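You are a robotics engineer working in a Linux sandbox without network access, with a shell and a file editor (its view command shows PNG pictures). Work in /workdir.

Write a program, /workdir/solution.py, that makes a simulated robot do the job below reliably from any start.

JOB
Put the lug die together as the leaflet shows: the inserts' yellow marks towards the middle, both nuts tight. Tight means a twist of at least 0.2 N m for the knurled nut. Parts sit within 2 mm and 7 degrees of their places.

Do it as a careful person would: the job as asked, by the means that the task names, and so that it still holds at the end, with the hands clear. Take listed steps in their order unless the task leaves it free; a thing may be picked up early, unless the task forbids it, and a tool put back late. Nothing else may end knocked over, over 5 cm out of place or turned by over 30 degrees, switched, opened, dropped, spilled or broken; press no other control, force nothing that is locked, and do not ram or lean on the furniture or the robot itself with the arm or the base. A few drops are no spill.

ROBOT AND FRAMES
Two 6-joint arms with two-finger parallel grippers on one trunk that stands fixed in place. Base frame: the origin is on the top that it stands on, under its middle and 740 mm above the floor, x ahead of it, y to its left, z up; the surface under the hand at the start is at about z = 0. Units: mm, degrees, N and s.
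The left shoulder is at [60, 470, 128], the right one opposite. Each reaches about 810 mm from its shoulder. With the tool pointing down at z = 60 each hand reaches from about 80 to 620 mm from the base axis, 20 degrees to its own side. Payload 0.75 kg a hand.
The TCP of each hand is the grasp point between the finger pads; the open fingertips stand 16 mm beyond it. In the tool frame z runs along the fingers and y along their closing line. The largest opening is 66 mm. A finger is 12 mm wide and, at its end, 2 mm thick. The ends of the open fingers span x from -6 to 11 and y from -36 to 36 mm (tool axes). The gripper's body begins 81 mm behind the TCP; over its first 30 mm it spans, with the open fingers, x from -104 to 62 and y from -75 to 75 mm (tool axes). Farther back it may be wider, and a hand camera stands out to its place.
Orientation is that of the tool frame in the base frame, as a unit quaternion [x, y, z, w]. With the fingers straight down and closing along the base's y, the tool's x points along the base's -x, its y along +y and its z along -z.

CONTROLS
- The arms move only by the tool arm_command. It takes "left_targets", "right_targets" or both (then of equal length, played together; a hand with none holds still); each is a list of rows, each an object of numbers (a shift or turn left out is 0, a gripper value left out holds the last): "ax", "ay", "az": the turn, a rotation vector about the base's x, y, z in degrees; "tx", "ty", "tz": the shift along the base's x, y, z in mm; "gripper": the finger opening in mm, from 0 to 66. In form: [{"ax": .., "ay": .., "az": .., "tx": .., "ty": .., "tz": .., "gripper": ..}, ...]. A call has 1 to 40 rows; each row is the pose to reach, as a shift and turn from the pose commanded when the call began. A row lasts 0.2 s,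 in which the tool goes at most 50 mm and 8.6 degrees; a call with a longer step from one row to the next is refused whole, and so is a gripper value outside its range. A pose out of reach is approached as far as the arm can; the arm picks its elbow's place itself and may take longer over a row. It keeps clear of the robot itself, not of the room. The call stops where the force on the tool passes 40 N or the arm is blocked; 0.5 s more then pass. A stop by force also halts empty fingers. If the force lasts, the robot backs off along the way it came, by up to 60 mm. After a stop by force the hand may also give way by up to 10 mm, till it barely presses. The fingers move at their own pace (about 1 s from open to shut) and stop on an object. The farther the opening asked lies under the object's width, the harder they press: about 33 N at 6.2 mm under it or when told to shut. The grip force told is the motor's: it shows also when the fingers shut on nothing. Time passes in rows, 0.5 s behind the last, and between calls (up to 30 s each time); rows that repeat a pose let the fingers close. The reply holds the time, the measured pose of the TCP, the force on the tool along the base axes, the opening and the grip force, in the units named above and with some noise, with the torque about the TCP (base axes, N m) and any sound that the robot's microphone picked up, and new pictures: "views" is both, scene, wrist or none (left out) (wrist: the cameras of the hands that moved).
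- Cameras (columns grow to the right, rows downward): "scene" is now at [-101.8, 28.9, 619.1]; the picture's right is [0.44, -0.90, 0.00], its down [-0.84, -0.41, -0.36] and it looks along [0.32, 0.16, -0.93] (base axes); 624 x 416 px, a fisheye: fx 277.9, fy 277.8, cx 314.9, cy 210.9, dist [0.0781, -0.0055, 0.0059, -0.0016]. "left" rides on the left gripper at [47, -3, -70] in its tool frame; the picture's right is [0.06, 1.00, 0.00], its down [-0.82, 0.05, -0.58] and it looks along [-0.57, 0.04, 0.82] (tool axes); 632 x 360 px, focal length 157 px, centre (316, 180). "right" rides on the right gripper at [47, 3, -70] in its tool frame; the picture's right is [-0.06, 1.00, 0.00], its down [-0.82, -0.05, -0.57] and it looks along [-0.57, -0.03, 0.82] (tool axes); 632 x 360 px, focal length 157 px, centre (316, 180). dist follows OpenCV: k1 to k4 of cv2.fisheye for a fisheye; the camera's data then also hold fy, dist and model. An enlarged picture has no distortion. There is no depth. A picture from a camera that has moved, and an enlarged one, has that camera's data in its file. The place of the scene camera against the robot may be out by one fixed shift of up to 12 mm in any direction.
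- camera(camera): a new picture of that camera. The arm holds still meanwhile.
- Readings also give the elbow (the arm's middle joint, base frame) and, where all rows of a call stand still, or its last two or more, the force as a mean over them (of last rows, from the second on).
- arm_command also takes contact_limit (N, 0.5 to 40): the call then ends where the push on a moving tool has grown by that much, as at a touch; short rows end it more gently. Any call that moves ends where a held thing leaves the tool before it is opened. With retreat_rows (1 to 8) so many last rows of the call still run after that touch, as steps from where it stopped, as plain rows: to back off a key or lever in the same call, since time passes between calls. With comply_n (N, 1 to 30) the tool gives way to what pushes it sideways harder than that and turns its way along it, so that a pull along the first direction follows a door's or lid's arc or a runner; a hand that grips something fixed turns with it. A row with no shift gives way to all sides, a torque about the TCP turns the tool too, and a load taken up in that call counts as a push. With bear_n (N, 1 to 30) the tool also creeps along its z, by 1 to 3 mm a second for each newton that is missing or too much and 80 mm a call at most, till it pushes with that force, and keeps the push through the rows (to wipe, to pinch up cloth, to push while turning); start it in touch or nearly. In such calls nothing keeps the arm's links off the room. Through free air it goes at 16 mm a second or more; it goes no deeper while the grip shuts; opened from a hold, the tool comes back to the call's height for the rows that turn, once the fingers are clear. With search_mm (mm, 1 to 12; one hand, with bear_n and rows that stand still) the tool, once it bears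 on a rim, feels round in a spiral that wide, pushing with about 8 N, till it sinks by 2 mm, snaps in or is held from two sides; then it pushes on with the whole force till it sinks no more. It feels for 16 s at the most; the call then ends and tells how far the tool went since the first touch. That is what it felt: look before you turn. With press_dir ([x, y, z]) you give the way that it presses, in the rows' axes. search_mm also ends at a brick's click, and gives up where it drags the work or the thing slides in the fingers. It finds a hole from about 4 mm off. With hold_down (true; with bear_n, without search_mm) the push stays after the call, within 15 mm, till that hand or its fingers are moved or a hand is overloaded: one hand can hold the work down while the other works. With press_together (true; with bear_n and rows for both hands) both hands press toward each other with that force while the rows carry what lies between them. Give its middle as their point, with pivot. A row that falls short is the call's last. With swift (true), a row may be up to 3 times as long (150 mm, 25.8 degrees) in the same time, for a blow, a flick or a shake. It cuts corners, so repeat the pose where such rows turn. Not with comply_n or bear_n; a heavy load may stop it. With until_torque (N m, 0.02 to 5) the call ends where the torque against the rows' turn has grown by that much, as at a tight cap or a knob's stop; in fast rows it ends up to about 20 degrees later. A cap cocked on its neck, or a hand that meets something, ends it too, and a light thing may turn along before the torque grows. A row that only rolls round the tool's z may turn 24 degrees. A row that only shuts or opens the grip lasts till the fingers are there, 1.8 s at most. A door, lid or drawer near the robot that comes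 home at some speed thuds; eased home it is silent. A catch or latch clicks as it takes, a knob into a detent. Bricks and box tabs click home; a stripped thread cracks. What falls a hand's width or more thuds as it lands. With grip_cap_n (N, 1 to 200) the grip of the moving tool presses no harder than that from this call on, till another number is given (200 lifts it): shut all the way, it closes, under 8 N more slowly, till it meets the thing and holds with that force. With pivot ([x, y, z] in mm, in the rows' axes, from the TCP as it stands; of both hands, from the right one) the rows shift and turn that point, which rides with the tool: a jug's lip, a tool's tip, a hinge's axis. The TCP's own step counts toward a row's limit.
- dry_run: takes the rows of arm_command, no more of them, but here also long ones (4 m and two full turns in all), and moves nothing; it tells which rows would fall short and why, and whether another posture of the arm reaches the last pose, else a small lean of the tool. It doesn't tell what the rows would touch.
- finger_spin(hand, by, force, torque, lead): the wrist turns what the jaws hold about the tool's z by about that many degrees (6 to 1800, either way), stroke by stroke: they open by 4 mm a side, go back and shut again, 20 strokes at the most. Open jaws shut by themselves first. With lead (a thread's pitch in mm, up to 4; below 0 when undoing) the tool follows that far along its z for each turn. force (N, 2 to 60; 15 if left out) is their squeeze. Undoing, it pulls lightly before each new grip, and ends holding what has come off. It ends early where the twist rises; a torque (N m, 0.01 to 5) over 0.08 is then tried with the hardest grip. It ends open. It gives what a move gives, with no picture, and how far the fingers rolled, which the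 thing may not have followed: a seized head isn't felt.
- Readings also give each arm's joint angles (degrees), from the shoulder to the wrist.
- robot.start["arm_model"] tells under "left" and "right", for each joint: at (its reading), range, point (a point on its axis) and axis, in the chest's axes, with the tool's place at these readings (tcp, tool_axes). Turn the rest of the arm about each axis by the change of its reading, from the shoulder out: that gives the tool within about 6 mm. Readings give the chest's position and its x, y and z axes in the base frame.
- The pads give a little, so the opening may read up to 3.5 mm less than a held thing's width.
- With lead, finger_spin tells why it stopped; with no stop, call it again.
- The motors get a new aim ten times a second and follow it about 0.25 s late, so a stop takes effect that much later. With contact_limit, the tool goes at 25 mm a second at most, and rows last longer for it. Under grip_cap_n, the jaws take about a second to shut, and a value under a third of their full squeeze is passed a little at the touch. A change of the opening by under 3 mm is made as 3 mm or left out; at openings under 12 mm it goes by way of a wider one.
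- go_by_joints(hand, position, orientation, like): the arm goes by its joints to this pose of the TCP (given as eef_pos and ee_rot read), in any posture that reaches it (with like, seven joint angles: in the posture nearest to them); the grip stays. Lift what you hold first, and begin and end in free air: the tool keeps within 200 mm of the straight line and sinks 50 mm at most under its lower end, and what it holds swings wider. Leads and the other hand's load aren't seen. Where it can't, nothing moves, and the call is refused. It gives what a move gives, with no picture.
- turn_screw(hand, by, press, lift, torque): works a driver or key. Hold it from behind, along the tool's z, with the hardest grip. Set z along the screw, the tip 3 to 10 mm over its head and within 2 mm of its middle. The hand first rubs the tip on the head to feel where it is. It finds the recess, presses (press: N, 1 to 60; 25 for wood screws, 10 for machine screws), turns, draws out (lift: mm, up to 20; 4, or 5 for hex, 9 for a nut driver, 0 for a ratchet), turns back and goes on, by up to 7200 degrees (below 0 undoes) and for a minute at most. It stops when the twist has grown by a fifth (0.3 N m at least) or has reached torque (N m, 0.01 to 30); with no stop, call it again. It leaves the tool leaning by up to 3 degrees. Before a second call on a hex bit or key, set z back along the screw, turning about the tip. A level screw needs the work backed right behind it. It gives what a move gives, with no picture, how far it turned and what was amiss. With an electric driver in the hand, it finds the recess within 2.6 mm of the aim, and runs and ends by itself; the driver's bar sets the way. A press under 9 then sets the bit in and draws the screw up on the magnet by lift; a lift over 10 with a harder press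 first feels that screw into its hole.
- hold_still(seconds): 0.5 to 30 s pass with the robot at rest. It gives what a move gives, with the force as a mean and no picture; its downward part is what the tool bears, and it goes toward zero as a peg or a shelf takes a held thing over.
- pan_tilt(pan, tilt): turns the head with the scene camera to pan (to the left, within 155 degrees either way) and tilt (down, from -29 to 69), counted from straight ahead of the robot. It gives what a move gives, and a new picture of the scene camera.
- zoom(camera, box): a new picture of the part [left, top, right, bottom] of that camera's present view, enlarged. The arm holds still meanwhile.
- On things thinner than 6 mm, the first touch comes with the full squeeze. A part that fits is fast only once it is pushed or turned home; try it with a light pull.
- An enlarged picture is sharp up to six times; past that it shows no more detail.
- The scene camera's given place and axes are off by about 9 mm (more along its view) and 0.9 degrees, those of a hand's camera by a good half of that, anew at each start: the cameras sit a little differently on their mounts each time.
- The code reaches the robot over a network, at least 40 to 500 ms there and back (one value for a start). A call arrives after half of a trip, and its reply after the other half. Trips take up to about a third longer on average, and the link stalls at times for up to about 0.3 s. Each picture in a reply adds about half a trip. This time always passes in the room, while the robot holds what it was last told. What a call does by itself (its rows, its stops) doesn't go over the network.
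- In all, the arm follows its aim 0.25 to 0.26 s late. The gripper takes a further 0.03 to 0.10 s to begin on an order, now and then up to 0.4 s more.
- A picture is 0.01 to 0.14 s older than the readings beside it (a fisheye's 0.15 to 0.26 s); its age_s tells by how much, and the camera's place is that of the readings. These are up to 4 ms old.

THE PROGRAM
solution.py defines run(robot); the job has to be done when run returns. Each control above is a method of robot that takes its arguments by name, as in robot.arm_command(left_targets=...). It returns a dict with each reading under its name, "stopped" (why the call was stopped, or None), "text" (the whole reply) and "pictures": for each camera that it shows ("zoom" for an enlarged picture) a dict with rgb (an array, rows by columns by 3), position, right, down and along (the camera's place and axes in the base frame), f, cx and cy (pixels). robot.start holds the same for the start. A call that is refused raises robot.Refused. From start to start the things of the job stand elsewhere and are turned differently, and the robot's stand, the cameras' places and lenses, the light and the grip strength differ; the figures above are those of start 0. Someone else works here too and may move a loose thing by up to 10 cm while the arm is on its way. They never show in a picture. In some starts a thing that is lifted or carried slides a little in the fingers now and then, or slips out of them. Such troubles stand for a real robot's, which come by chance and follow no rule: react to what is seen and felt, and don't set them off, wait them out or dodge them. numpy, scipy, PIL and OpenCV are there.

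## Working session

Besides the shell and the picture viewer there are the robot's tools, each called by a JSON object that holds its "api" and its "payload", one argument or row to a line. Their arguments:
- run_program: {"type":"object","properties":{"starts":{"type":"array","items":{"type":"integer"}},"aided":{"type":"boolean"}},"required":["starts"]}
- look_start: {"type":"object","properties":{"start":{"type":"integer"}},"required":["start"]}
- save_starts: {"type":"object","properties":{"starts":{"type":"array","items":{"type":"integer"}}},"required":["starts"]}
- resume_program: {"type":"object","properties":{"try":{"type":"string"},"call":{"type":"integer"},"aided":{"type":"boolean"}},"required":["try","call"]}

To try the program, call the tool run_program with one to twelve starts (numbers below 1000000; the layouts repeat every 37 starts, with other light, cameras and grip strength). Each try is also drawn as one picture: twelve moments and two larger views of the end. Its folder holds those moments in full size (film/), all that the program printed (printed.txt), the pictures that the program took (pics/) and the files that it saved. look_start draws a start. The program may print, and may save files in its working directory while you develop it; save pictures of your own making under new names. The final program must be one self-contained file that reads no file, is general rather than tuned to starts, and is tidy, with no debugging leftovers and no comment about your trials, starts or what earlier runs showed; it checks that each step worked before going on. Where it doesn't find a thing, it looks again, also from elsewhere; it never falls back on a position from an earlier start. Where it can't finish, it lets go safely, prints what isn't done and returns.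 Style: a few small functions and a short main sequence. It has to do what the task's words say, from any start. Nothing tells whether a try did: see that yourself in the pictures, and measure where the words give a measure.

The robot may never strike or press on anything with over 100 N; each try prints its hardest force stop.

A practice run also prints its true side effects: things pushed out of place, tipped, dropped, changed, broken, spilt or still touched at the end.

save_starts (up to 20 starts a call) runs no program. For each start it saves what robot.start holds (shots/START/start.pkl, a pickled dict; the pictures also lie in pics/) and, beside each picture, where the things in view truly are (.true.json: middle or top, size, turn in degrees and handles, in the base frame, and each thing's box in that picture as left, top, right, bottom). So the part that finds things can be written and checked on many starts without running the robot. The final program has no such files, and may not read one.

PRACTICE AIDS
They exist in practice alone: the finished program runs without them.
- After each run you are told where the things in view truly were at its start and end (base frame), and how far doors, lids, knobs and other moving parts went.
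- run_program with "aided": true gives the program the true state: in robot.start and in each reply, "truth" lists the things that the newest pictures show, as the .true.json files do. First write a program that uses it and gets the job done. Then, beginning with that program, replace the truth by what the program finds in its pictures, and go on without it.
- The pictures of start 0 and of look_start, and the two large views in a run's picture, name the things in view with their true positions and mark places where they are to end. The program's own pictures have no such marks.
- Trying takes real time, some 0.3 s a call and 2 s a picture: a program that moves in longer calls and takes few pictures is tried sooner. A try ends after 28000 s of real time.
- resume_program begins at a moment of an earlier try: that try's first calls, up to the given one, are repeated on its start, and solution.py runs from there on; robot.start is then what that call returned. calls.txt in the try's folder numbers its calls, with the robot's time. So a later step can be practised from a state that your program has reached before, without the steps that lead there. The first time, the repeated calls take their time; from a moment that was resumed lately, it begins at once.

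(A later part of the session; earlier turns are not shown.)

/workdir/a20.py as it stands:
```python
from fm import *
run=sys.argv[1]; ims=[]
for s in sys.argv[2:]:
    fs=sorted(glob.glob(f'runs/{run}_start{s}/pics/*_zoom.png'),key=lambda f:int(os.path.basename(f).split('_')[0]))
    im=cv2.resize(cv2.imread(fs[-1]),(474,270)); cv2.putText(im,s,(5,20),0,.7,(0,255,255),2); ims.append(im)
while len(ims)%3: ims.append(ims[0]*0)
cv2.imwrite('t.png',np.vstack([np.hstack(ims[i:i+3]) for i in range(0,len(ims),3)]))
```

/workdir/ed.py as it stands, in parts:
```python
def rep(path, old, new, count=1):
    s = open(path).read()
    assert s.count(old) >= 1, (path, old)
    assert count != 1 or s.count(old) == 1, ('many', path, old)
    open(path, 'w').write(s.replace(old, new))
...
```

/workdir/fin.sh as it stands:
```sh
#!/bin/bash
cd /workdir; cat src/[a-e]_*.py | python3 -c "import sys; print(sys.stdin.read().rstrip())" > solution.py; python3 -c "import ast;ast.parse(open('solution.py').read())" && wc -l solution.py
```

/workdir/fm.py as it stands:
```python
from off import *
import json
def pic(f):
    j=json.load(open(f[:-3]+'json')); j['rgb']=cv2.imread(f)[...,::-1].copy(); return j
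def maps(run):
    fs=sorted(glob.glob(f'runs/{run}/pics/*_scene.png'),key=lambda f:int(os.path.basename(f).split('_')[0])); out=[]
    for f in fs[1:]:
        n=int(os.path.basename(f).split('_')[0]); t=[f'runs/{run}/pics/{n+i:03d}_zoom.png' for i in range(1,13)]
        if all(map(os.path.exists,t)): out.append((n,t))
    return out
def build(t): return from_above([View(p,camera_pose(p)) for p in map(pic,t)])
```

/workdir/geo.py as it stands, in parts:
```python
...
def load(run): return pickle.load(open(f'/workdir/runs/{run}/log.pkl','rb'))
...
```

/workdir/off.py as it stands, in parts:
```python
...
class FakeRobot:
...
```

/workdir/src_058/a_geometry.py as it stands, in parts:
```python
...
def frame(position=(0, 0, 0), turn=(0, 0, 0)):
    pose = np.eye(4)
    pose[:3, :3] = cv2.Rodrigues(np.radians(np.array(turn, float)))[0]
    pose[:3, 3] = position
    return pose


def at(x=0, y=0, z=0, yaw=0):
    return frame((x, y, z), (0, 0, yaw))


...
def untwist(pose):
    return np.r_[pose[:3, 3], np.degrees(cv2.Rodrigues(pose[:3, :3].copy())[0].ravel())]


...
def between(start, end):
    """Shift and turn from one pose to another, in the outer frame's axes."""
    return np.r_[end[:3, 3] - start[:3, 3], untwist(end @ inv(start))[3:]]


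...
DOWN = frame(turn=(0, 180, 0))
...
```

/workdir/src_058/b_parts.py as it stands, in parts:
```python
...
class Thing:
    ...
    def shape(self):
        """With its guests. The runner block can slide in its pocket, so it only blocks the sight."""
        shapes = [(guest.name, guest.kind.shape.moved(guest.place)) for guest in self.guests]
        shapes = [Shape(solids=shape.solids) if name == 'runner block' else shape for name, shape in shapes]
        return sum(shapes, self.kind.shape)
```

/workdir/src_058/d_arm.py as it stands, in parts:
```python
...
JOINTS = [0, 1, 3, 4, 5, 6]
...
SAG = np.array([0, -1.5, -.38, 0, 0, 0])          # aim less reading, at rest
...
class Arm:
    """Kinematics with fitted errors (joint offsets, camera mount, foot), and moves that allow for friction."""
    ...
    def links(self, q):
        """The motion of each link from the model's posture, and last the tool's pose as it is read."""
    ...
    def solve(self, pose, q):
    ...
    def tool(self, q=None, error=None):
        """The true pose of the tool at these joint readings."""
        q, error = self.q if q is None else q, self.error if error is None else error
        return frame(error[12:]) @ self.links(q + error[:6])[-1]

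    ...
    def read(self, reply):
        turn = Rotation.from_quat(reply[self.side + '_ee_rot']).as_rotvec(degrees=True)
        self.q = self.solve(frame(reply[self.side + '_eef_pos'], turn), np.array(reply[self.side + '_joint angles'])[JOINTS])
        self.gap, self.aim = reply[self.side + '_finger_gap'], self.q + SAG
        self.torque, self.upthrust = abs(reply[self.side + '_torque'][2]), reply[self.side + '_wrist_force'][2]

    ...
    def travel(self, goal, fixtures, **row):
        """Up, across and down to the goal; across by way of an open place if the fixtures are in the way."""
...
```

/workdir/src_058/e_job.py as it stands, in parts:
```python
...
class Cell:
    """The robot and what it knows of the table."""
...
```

```bash
cd /workdir && cat > e12.py <<'EOF'
from ed import *
rep(D, """        self.q = self.solve(frame(reply[self.side + '_eef_pos'], turn), np.array(reply[self.side + '_joint angles'])[JOINTS])
""", """        self.q = np.array(reply[self.side + '_joint angles'])[JOINTS]
        with suppress(Trouble):  # the tool's pose refines the angles, except at full stretch
            self.q = self.solve(frame(reply[self.side + '_eef_pos'], turn), self.q)
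""")
EOF
python3 e12.py && ./fin.sh && sed -n '/def travel/,/^    def [a-z_]*(/p' src/d_arm.py && cat > a25.py <<'EOF'
from off import *
s=pickle.load(open('shots/348/start.pkl','rb')); c=Cell(FakeRobot(s)); a=c.arms[0]
print('q',a.q,'mount',untwist(a.mount),'tool vs reading',a.tool()[:3,3]-s['left_eef_pos'])
t=pickle.load(open('shots/0/start.pkl','rb')); print('mount at start 0',untwist(Arm(FakeRobot(t),'left').mount))
def send(aims,touching=False,**row):
    P=[a.links(q)[-1] for q in [a.aim]+aims]; d=np.array([between(p,q) for p,q in zip(P,P[1:])])
    print(len(aims),'rows; max step',norm(d[:,:3],axis=1).max().round(1),norm(d[:,3:],axis=1).max().round(1),'z',min(p[2,3] for p in P).round(),'elbow',min(q[2] for q in aims).round(1),'end',P[-1][:3,3]); a.q=aims[-1]-SAG; a.aim=aims[-1]
a.send=send; a.travel(at(330,450,260)@DOWN,c.fixtures)
EOF
python3 a25.py; for r in 055 057 058; do find runs/${r}_start* -maxdepth 1 -type f -newermt '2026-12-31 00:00:01' -printf '%TH:%TM %f\n' | sort | uniq -c | tail -4; done
```

```text
1654 solution.py
    def travel(self, goal, fixtures, **row):
        """Up, across and down to the goal; across by way of an open place if the fixtures are in the way."""
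        self.move(self.aloft(self.tool()))
        start, end = self.q, self.joints(self.aloft(goal))
        hub = self.joints(at(260, 220 * self.sign, 170) @ DOWN)[:5]

        def path(*stops):
            postures = np.vstack([np.linspace(a, b, 9)[1:] for a, b in zip([start, *stops], stops)])
            return [self.joints(self.aloft(self.tool(q)), q) for q in postures]

        def room(postures):
            return min(8, *(self.body(66).distance(apply(inv(self.tool(q)), fixtures)) for q in postures))

        route = path(end)
        if room(route) < 8:
            route = max(route, path(np.r_[hub, start[5]], np.r_[hub, end[5]], end), key=room)
        self.follow(route, **row)
        self.move(goal)

    def sight(self, q):
q [ 63.7  46.8  14.6   0.  119.5  63.6] mount [ 47.83  -2.94 -69.57 -28.07 -26.56  83.67] tool vs reading [-0.31  0.29 -0.23]
mount at start 0 [ 47.3   -2.36 -69.64 -28.04 -26.33  83.66]
11 rows; max step 6.0 0.7 z 249.0 elbow 17.3 end [278.53  27.79 248.52]
26 rows; max step 23.8 0.7 z 249.0 elbow 43.7 end [327.54 450.18 269.06]
3 rows; max step 0.0 0.0 z 269.0 elbow 100.8 end [327.54 450.18 269.06]
      2 03:08 printed.txt
      1 03:10 printed.txt
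      1 03:13 printed.txt
      1 03:14 printed.txt
      1 04:09 map0659.png
      1 04:09 printed.txt
      1 04:10 dev.txt
      1 04:10 log.pkl
      1 05:46 printed.txt
      1 05:48 printed.txt
      1 05:50 printed.txt
      1 06:38 printed.txt
```

View /workdir/t.png

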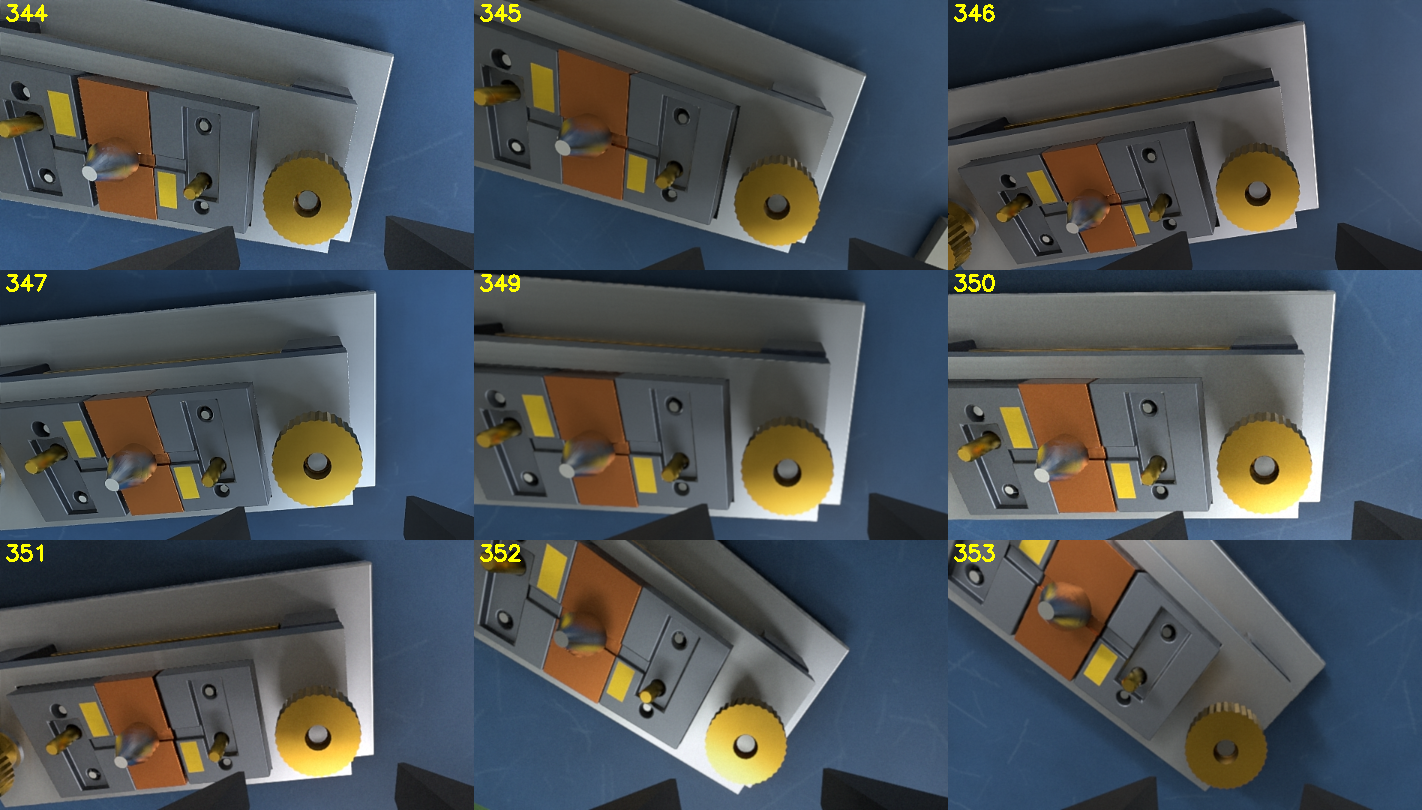

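{"api": "save_starts", "payload": {
  "starts": [385,422,459,496]
}}

```text
shots/385: start.pkl, pics/000_scene.true.json, pics/000_right.true.json, pics/000_left.true.json
shots/422: start.pkl, pics/000_scene.true.json, pics/000_right.true.json, pics/000_left.true.json
shots/459: start.pkl, pics/000_scene.true.json, pics/000_right.true.json, pics/000_left.true.json
shots/496: start.pkl, pics/000_scene.true.json, pics/000_right.true.json, pics/000_left.true.json
```

```bash
cd /workdir && cat > a26.py <<'EOF'
import pickle, runpy
old, new = runpy.run_path('final_058.py'), runpy.run_path('solution.py')
class R: pass
for n in (348,385,422,459,496):
    r=R(); r.start=pickle.load(open(f'shots/{n}/start.pkl','rb')); out=[]
    for m in (old,new):
        try: m['Cell'](r); out.append('ok')
        except Exception as e: out.append(str(e))
    print(n, r.start['left_joint angles'], out)
EOF
python3 a26.py; awk 'length>125{print FILENAME": "FNR": "length}' solution.py; diff final_058.py solution.py; cp solution.py final_059.py
```

```text
348 [63.7, 46.8, 0.0, 14.6, 0.0, 119.5, 63.6] ['a pose is out of reach', 'ok']
385 [0.1, -19.5, 0.0, 92.0, -0.1, 107.9, 0.1] ['ok', 'ok']
422 [62.8, 35.1, 0.0, 36.5, 0.0, 109.3, 62.7] ['ok', 'ok']
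459 [55.3, 39.4, 0.0, 28.7, 0.0, 112.8, 55.1] ['ok', 'ok']
496 [62.5, 41.8, 0.0, 16.5, 0.0, 122.6, 62.4] ['ok', 'ok']
759c759,761
<         self.q = self.solve(frame(reply[self.side + '_eef_pos'], turn), np.array(reply[self.side + '_joint angles'])[JOINTS])
---
>         self.q = np.array(reply[self.side + '_joint angles'])[JOINTS]
>         with suppress(Trouble):  # the tool's pose refines the angles, except at full stretch
>             self.q = self.solve(frame(reply[self.side + '_eef_pos'], turn), self.q)
```

{"api": "run_program", "payload": {
  "starts": [496,354,355,356,357]
}}

```text
start 496: the program ran to its end; ended at 1962 s after 1164 calls; force stops 0; side effects: none; picture: runs/061_start496/film.png
truly, at the start (base frame, mm): die base middle [206.0, -17.0, 43.0], turned -79.0 degrees; spacer rail middle [-21.0, 139.0, 17.0], turned 149.0 degrees; spacer rail middle [349.0, 365.0, 17.0], turned 168.0 degrees; ejector plate middle [368.0, 10.0, 5.0], turned -174.0 degrees; return spring middle [300.0, -87.0, 12.0], turned 91.0 degrees; return spring middle [183.0, -153.0, 12.0], turned 101.0 degrees; holder plate middle [409.0, 272.0, 7.0], turned 3.0 degrees; runner block middle [196.0, 255.0, 8.0], turned -180.0 degrees; cavity insert middle [135.0, 144.0, 8.0], turned 142.0 degrees; cavity insert middle [301.0, 143.0, 8.0], turned -135.0 degrees; sprue cone middle [230.0, -162.0, 15.0], turned -129.0 degrees; washer middle [259.0, -289.0, 15.0], turned -86.0 degrees; washer middle [263.0, -339.0, 15.0], turned -86.0 degrees; knurled nut middle [348.0, -187.0, 11.0], turned -59.0 degrees; knurled nut middle [42.0, -97.0, 11.0], turned -175.0 degrees; die leaflet middle [535.0, 0.0, 133.0], turned -90.0 degrees
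truly, at the end (base frame, mm): die base middle [206.0, -17.0, 43.0], turned -79.0 degrees; spacer rail middle [218.0, -80.0, 35.0], turned 101.0 degrees; spacer rail middle [194.0, 44.0, 35.0], turned 101.0 degrees; ejector plate middle [206.0, -18.0, 23.0], turned -79.0 degrees; ejector pin middle [214.0, 11.0, 47.0], turned 176.0 degrees; ejector pin middle [188.0, 6.0, 47.0], turned -109.0 degrees; ejector pin middle [199.0, -46.0, 47.0], turned -34.0 degrees; ejector pin middle [223.0, -41.0, 47.0], turned -139.0 degrees; return spring middle [214.0, -58.0, 40.0], turned 123.0 degrees; return spring middle [199.0, 22.0, 40.0], turned 121.0 degrees; holder plate middle [206.0, -17.0, 59.0], turned -79.0 degrees; runner block middle [206.0, -17.0, 67.0], turned 101.0 degrees; cavity insert middle [211.0, -42.0, 67.0], turned 101.0 degrees; cavity insert middle [201.0, 9.0, 67.0], turned -79.0 degrees; core pin middle [207.0, -43.0, 75.0], turned -94.0 degrees; core pin middle [205.0, 10.0, 75.0], turned -109.0 degrees
A nut is tight at 0.44 N m
A nut is tight at 0.43 N m

start 354: the program ran to its end; ended at 1222 s after 830 calls; force stops 1, the hardest at 40 N; side effects: none; picture: runs/061_start354/film.png
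truly, at the start (base frame, mm): die base middle [215.0, 18.0, 43.0], turned -96.0 degrees; spacer rail middle [208.0, 166.0, 17.0], turned -176.0 degrees; spacer rail middle [231.0, 412.0, 17.0], turned 140.0 degrees; ejector plate middle [329.0, 252.0, 5.0], turned -49.0 degrees; return spring middle [356.0, -33.0, 12.0], turned 107.0 degrees; holder plate middle [431.0, -55.0, 7.0], turned 96.0 degrees; runner block middle [113.0, 255.0, 8.0], turned -132.0 degrees; cavity insert middle [374.0, 396.0, 8.0], turned 44.0 degrees; cavity insert middle [481.0, 264.0, 8.0], turned -111.0 degrees; sprue cone middle [316.0, -193.0, 15.0], turned -154.0 degrees; washer middle [245.0, -245.0, 15.0], turned -68.0 degrees; washer middle [264.0, -291.0, 15.0], turned -68.0 degrees; knurled nut middle [347.0, -77.0, 11.0], turned -161.0 degrees; knurled nut middle [179.0, -111.0, 11.0], turned -98.0 degrees; washer rest middle [254.0, -268.0, 8.0], turned -68.0 degrees; pin stand middle [159.0, -224.0, 7.0], turned -93.0 degrees
truly, at the end (base frame, mm): die base middle [216.0, 7.0, 43.0], turned -96.0 degrees; spacer rail middle [222.0, 70.0, 35.0], turned 84.0 degrees; spacer rail middle [210.0, -56.0, 35.0], turned -95.0 degrees; ejector plate middle [216.0, 7.0, 23.0], turned -96.0 degrees; ejector pin middle [234.0, 25.0, 46.0], turned -142.0 degrees; return spring middle [212.0, -33.0, 40.0], turned 176.0 degrees; holder plate middle [216.0, 7.0, 78.0], turned 84.0 degrees; runner block middle [84.0, 0.0, 8.0], turned 0.0 degrees; cavity insert middle [374.0, 396.0, 8.0], turned 44.0 degrees; cavity insert middle [481.0, 264.0, 8.0], turned -111.0 degrees; core pin middle [142.0, -177.0, 17.0], turned -95.0 degrees; core pin middle [139.0, -210.0, 17.0], turned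 -95.0 degrees; sprue cone middle [316.0, -193.0, 15.0], turned -154.0 degrees; washer middle [245.0, -245.0, 15.0], turned -68.0 degrees; washer middle [264.0, -291.0, 15.0], turned -68.0 degrees; knurled nut middle [347.0, -77.0, 11.0], turned -161.0 degrees
Trying again: the right arm was stopped: stopped in row 2 (right hand): the force on the tool passed its limit at 40 N (the readings are from after the stop); the commanded pose is now the measured one
Trying again: the die base is not where it was
Trying again: the die base is not where it was
Trying again: the die base is not where it was
Trying again: the die base is not where it was
Trying again: the die base is not where it was
Trying again: the die base is not where it was
Trying again: the die base is not where it was
Stopped: the die base is not where it was. Not done: put in the runner block; put in the insert; put in the insert; put in the sprue cone; put in the core pin; put in the core pin; put in the washer; put in the washer; put in the nut; put in the nut; tighten the nut; tighten the nut

start 355: the program ran to its end; ended at 1921 s after 1293 calls; force stops 0; side effects: none; picture: runs/061_start355/film.png
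truly, at the start (base frame, mm): die base middle [221.0, -17.0, 43.0], turned -102.0 degrees; spacer rail middle [259.0, 210.0, 17.0], turned -125.0 degrees; spacer rail middle [460.0, 262.0, 17.0], turned -124.0 degrees; ejector plate middle [361.0, 356.0, 5.0], turned -99.0 degrees; ejector pin middle [225.0, -210.0, 32.0], turned -108.0 degrees; ejector pin middle [215.0, -241.0, 32.0], turned -108.0 degrees; ejector pin middle [204.0, -273.0, 32.0], turned -108.0 degrees; ejector pin middle [194.0, -304.0, 32.0], turned -108.0 degrees; return spring middle [426.0, -382.0, 12.0], turned 91.0 degrees; return spring middle [304.0, 149.0, 12.0], turned -175.0 degrees; holder plate middle [358.0, 32.0, 7.0], turned -105.0 degrees; runner block middle [235.0, 272.0, 8.0], turned 112.0 degrees; cavity insert middle [413.0, 159.0, 8.0], turned -173.0 degrees; cavity insert middle [141.0, 247.0, 8.0], turned 47.0 degrees; sprue cone middle [274.0, -401.0, 15.0], turned -112.0 degrees; washer middle [384.0, -232.0, 15.0], turned -100.0 degrees
truly, at the end (base frame, mm): die base middle [221.0, -17.0, 43.0], turned -102.0 degrees; spacer rail middle [235.0, 44.0, 35.0], turned -103.0 degrees; spacer rail middle [208.0, -79.0, 35.0], turned -102.0 degrees; ejector plate middle [221.0, -18.0, 23.0], turned -102.0 degrees; ejector pin middle [203.0, -41.0, 47.0], turned -48.0 degrees; ejector pin middle [214.0, 11.0, 47.0], turned -133.0 degrees; ejector pin middle [240.0, 6.0, 47.0], turned 153.0 degrees; ejector pin middle [228.0, -46.0, 47.0], turned -147.0 degrees; return spring middle [213.0, -57.0, 40.0], turned -113.0 degrees; holder plate middle [221.0, -17.0, 59.0], turned -102.0 degrees; runner block middle [221.0, -18.0, 67.0], turned 77.0 degrees; cavity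 insert middle [216.0, -43.0, 67.0], turned 78.0 degrees; cavity insert middle [227.0, 9.0, 67.0], turned -102.0 degrees; core pin middle [211.0, -42.0, 75.0], turned -102.0 degrees; core pin middle [232.0, 8.0, 75.0], turned -177.0 degrees; sprue cone middle [222.0, -17.0, 80.0], turned -53.0 degrees
Trying again: the left arm was stopped: stopped in row 6 (left hand): the held thing left the tool; the commanded pose is now the measured one
Trying again: the spring is not where it was
A nut is tight at 0.43 N m
A nut is tight at 0.47 N m

start 356: the program ran to its end; ended at 1830 s after 1221 calls; force stops 0; side effects: none; picture: runs/061_start356/film.png
truly, at the start (base frame, mm): die base middle [237.0, -2.0, 43.0], turned -75.0 degrees; spacer rail middle [160.0, 180.0, 17.0], turned 86.0 degrees; spacer rail middle [21.0, 178.0, 17.0], turned -20.0 degrees; ejector plate middle [357.0, 358.0, 5.0], turned 22.0 degrees; ejector pin middle [214.0, -227.0, 32.0], turned -75.0 degrees; ejector pin middle [222.0, -259.0, 32.0], turned -75.0 degrees; ejector pin middle [231.0, -290.0, 32.0], turned -75.0 degrees; ejector pin middle [240.0, -322.0, 32.0], turned -75.0 degrees; return spring middle [334.0, -184.0, 12.0], turned -53.0 degrees; return spring middle [293.0, -176.0, 12.0], turned -169.0 degrees; holder plate middle [398.0, -70.0, 7.0], turned 122.0 degrees; runner block middle [432.0, 185.0, 8.0], turned 0.0 degrees; cavity insert middle [327.0, 266.0, 8.0], turned 133.0 degrees; cavity insert middle [427.0, 94.0, 8.0], turned 104.0 degrees; washer middle [355.0, -255.0, 15.0], turned -97.0 degrees; washer middle [349.0, -305.0, 15.0], turned -97.0 degrees
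truly, at the end (base frame, mm): die base middle [237.0, -2.0, 43.0], turned -75.0 degrees; spacer rail middle [253.0, -62.0, 35.0], turned 105.0 degrees; spacer rail middle [220.0, 59.0, 35.0], turned -75.0 degrees; ejector plate middle [237.0, -2.0, 23.0], turned -74.0 degrees; ejector pin middle [218.0, 20.0, 47.0], turned -36.0 degrees; ejector pin middle [243.0, 27.0, 47.0], turned 16.0 degrees; ejector pin middle [231.0, -31.0, 47.0], turned 0.0 degrees; ejector pin middle [256.0, -24.0, 47.0], turned -60.0 degrees; return spring middle [227.0, 37.0, 40.0], turned -4.0 degrees; return spring middle [248.0, -41.0, 40.0], turned 83.0 degrees; holder plate middle [237.0, -2.0, 59.0], turned 105.0 degrees; runner block middle [237.0, -2.0, 67.0], turned -75.0 degrees; cavity insert middle [230.0, 23.0, 67.0], turned -74.0 degrees; cavity insert middle [244.0, -27.0, 67.0], turned 105.0 degrees; core pin middle [240.0, -28.0, 75.0], turned -60.0 degrees; core pin middle [234.0, 24.0, 75.0], turned -45.0 degrees
Trying again: the rail is not where it was
A nut is tight at 0.47 N m
A nut is tight at 0.39 N m

start 357: the program ran to its end; ended at 1968 s after 1217 calls; force stops 0; side effects: none; picture: runs/061_start357/film.png
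truly, at the start (base frame, mm): die base middle [267.0, -12.0, 43.0], turned -90.0 degrees; spacer rail middle [360.0, 188.0, 17.0], turned 4.0 degrees; spacer rail middle [378.0, 59.0, 17.0], turned -107.0 degrees; ejector plate middle [129.0, 175.0, 5.0], turned -2.0 degrees; ejector pin middle [269.0, -169.0, 32.0], turned -94.0 degrees; ejector pin middle [267.0, -202.0, 32.0], turned -94.0 degrees; ejector pin middle [264.0, -235.0, 32.0], turned -94.0 degrees; ejector pin middle [262.0, -268.0, 32.0], turned -94.0 degrees; return spring middle [407.0, -187.0, 12.0], turned 75.0 degrees; holder plate middle [378.0, -86.0, 7.0], turned 82.0 degrees; runner block middle [324.0, 365.0, 8.0], turned 52.0 degrees; cavity insert middle [271.0, 269.0, 8.0], turned -129.0 degrees; cavity insert middle [162.0, 47.0, 8.0], turned 63.0 degrees; core pin middle [229.0, -166.0, 17.0], turned -94.0 degrees; core pin middle [227.0, -199.0, 17.0], turned -94.0 degrees; sprue cone middle [162.0, -253.0, 15.0], turned -141.0 degrees
truly, at the end (base frame, mm): die base middle [267.0, -12.0, 43.0], turned -90.0 degrees; spacer rail middle [267.0, 50.0, 35.0], turned -90.0 degrees; spacer rail middle [267.0, -76.0, 35.0], turned -89.0 degrees; ejector plate middle [267.0, -13.0, 23.0], turned -90.0 degrees; ejector pin middle [254.0, 13.0, 47.0], turned -119.0 degrees; ejector pin middle [280.0, 14.0, 47.0], turned 152.0 degrees; ejector pin middle [254.0, -40.0, 47.0], turned -15.0 degrees; ejector pin middle [280.0, -40.0, 47.0], turned -105.0 degrees; return spring middle [267.0, -53.0, 40.0], turned 109.0 degrees; holder plate middle [267.0, -13.0, 59.0], turned 90.0 degrees; runner block middle [267.0, -13.0, 67.0], turned -90.0 degrees; cavity insert middle [267.0,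 13.0, 67.0], turned -90.0 degrees; cavity insert middle [267.0, -39.0, 67.0], turned 90.0 degrees; core pin middle [271.0, 13.0, 75.0], turned -120.0 degrees; core pin middle [263.0, -39.0, 75.0], turned -90.0 degrees; sprue cone middle [267.0, -13.0, 80.0], turned -140.0 degrees
Trying again: the nut is not where it was
A nut is tight at 0.38 N m
A nut is tight at 0.36 N m
```

```bash
cd /workdir && cmp solution.py runs/061_start354/solution.py && cmp solution.py final_059.py && echo same && python3 a20.py 061 496 354 355 356 357; ls runs/061_start354 runs/061_start354/film; grep -n -i "stop" runs/061_start354/calls.txt | cut -c1-300 | head; head -3 runs/061_start354/calls.txt | cut -c1-300; ls runs/061_start354/pics | grep png | tail -150 | tr '\n' ' '
```

```text
same
runs/061_start354:
calls.txt
film
film.png
pics
printed.txt
solution.py

runs/061_start354/film:
00_0s.png
01_49s.png
02_100s.png
03_147s.png
04_214s.png
05_330s.png
06_457s.png
07_698s.png
08_822s.png
09_955s.png
10_1100s.png
11_1222s.png
1 1.2 s arm_command
2 5.4 s arm_command
3 6.5 s arm_command
498_zoom.png 499_zoom.png 516_zoom.png 523_zoom.png 537_zoom.png 538_zoom.png 554_zoom.png 558_zoom.png 575_zoom.png 576_zoom.png 622_scene.png 623_zoom.png 624_zoom.png 625_zoom.png 626_zoom.png 627_zoom.png 628_zoom.png 629_zoom.png 630_zoom.png 631_zoom.png 632_zoom.png 633_zoom.png 634_zoom.png 638_zoom.png 639_zoom.png 643_zoom.png 644_zoom.png 648_zoom.png 649_zoom.png 656_scene.png 657_zoom.png 658_zoom.png 659_zoom.png 660_zoom.png 661_zoom.png 662_zoom.png 663_zoom.png 664_zoom.png 665_zoom.png 666_zoom.png 667_zoom.png 668_zoom.png 672_zoom.png 673_zoom.png 677_zoom.png 678_zoom.png 682_zoom.png 683_zoom.png 689_zoom.png 690_zoom.png 698_zoom.png 712_zoom.png 713_zoom.png 714_zoom.png 720_scene.png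 721_zoom.png 722_zoom.png 723_zoom.png 724_zoom.png 725_zoom.png 726_zoom.png 727_zoom.png 728_zoom.png 729_zoom.png 730_zoom.png 731_zoom.png 732_zoom.png 736_zoom.png 737_zoom.png 738_zoom.png 744_scene.png 745_zoom.png 746_zoom.png 747_zoom.png 748_zoom.png 749_zoom.png 750_zoom.png 751_zoom.png 752_zoom.png 753_zoom.png 754_zoom.png 755_zoom.png 756_zoom.png 760_zoom.png 761_zoom.png 762_zoom.png 768_scene.png 769_zoom.png 770_zoom.png 771_zoom.png 772_zoom.png 773_zoom.png 774_zoom.png 775_zoom.png 776_zoom.png 777_zoom.png 778_zoom.png 779_zoom.png 780_zoom.png 784_zoom.png 785_zoom.png 786_zoom.png 792_scene.png 793_zoom.png 794_zoom.png 795_zoom.png 796_zoom.png 797_zoom.png 798_zoom.png 799_zoom.png 800_zoom.png 801_zoom.png 802_zoom.png 803_zoom.png 804_zoom.png 808_zoom.png 809_zoom.png 810_zoom.png 816_scene.png 817_zoom.png 818_zoom.png 819_zoom.png 820_zoom.png 821_zoom.png 822_zoom.png 823_zoom.png 824_zoom.png 825_zoom.png 826_zoom.png 827_zoom.png 828_zoom.png 832_zoom.png 833_zoom.png 834_zoom.png 840_scene.png 841_zoom.png 842_zoom.png 843_zoom.png 844_zoom.png 845_zoom.png 846_zoom.png 847_zoom.png 848_zoom.png 849_zoom.png 850_zoom.png 851_zoom.png 852_zoom.png 856_zoom.png 857_zoom.png 858_zoom.png 
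```

View /workdir/runs/061_start354/film.png

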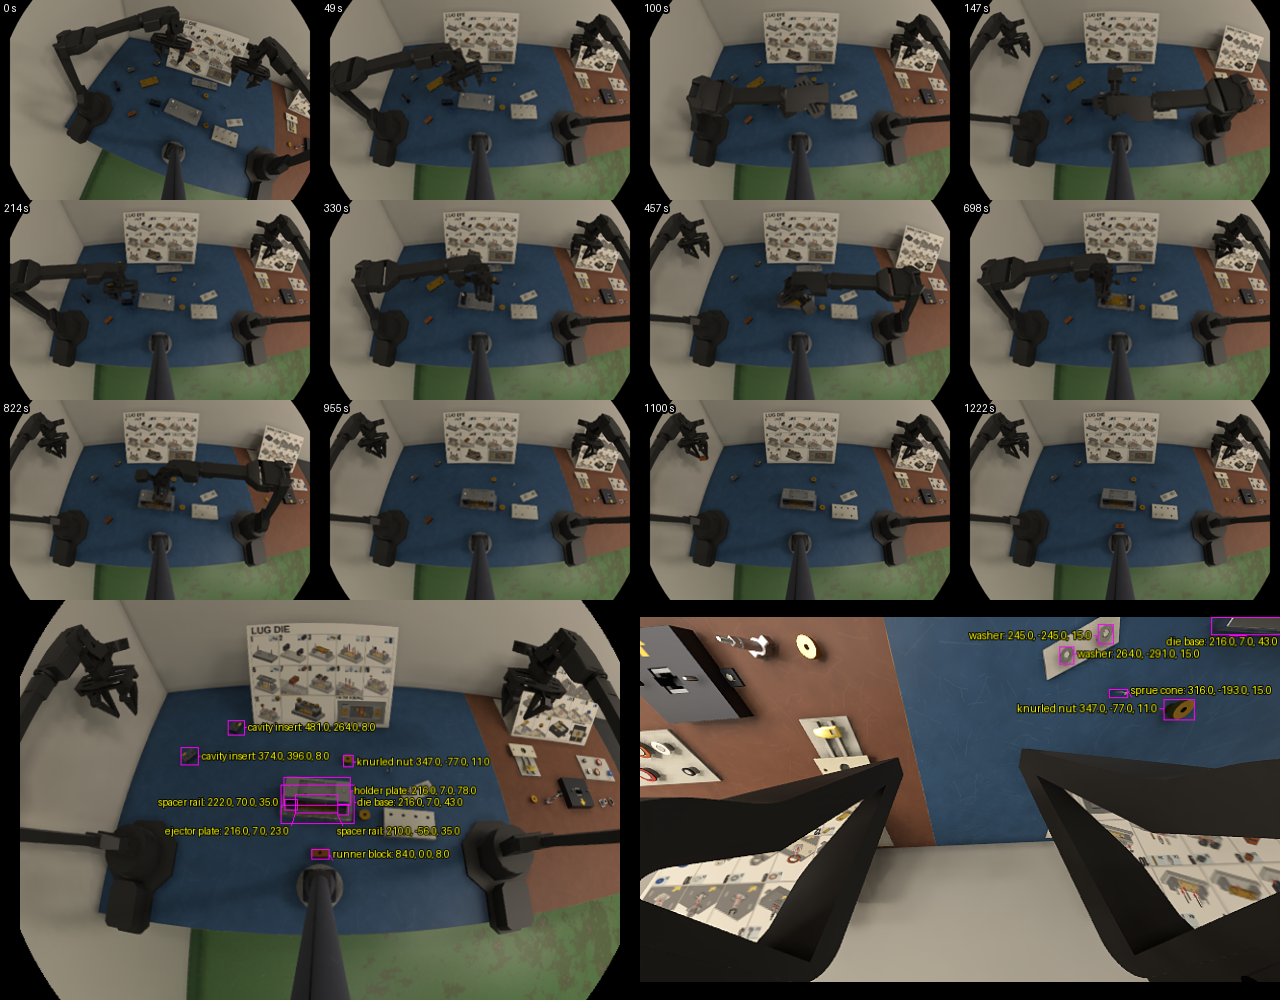

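```bash
cd /workdir && python3 - <<'EOF'
import cv2, numpy as np
ims=[]
for n in (516,537,554,575,576,638,682,689,690):
    im=cv2.imread(f'runs/061_start354/pics/{n}_zoom.png'); h,w=im.shape[:2]; s=min(470/w,300/h)
    im=cv2.resize(im,None,fx=s,fy=s,interpolation=cv2.INTER_AREA); c=np.zeros((300,470,3),'u1'); c[:im.shape[0],:im.shape[1]]=im[:300,:470]
    cv2.putText(c,str(n),(5,22),0,.7,(0,255,255),2); ims.append(c)
cv2.imwrite('t354.png',np.vstack([np.hstack(ims[i:i+3]) for i in (0,3,6)]))
EOF
for r in 058_start349 058_start350 058_start351 058_start352 058_start353 061_start496 061_start354 061_start355 061_start356 061_start357; do echo "$r slips=$(grep -c 'left the tool\|slipped out' runs/$r/printed.txt) missed=$(grep -c 'not gripped' runs/$r/printed.txt) $(grep -o '0\.[0-9]* N m' runs/$r/printed.txt | tr '\n' ' ')"; done
```

```text
058_start349 slips=0 missed=0 0.39 N m 0.38 N m 
058_start350 slips=0 missed=0 0.46 N m 0.45 N m 
058_start351 slips=0 missed=1 0.47 N m 0.50 N m 
058_start352 slips=0 missed=0 0.34 N m 0.48 N m 
058_start353 slips=2 missed=1 0.44 N m 0.46 N m 
061_start496 slips=0 missed=0 0.44 N m 0.43 N m 
061_start354 slips=0 missed=0 
061_start355 slips=1 missed=0 0.43 N m 0.47 N m 
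061_start356 slips=0 missed=0 0.47 N m 0.39 N m 
061_start357 slips=0 missed=0 0.38 N m 0.36 N m 
```

View /workdir/t.png

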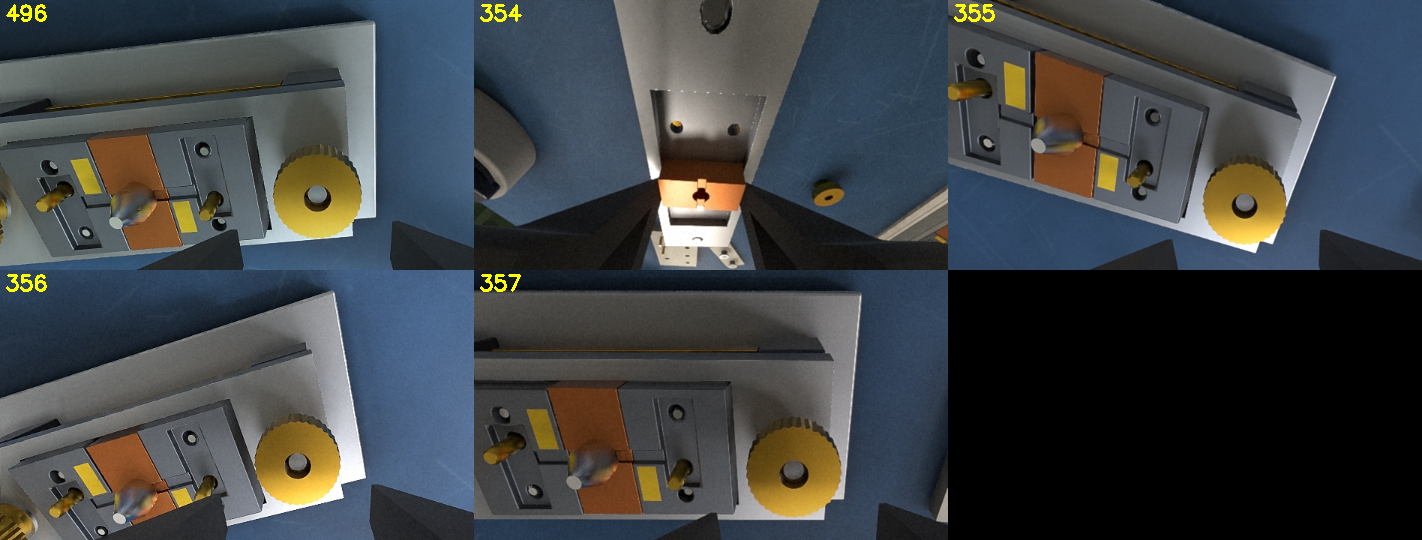

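View /workdir/t354.png

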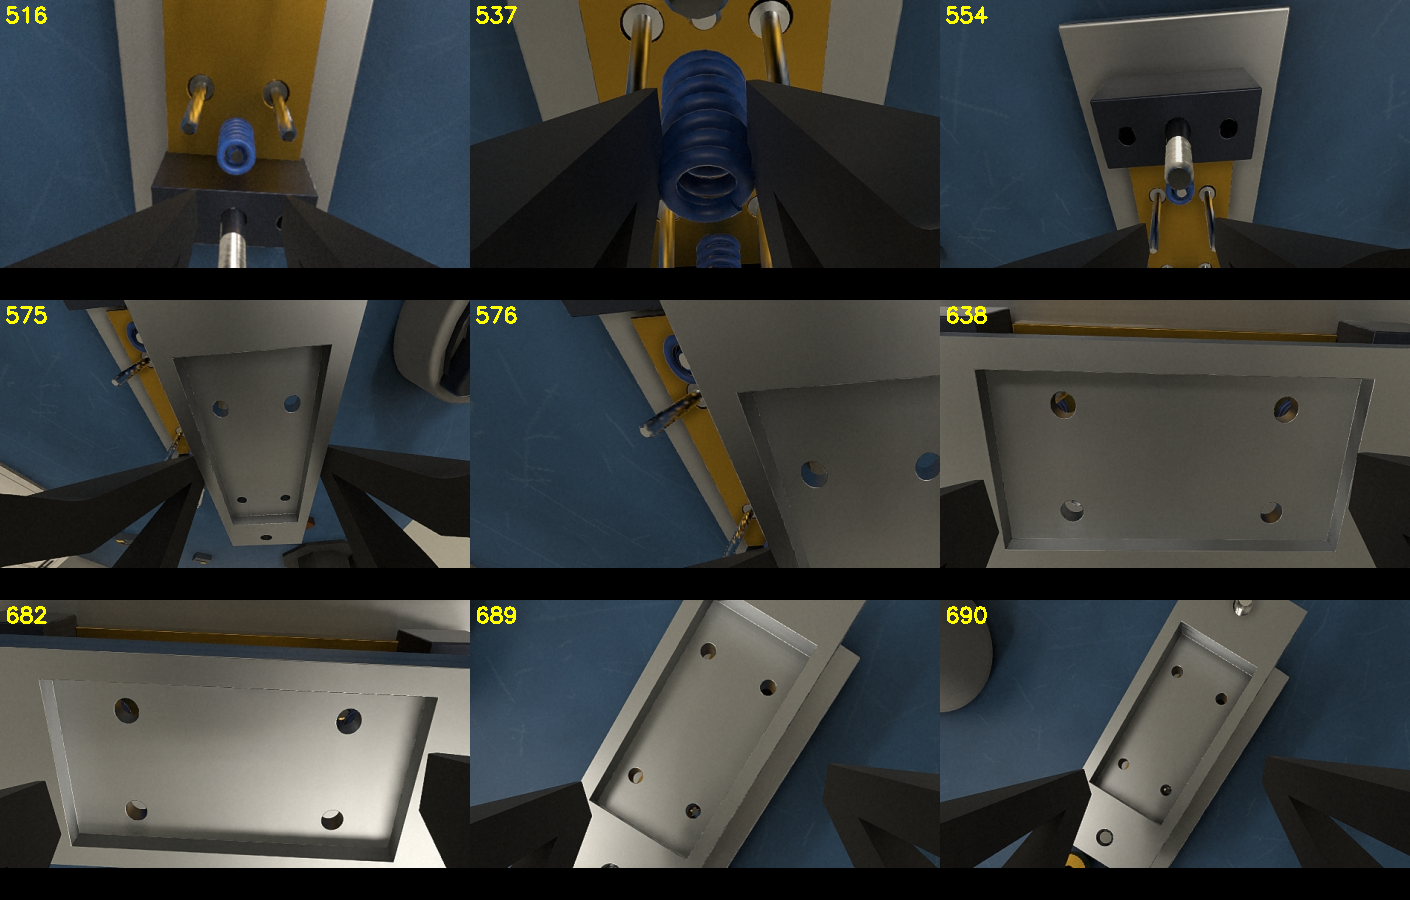

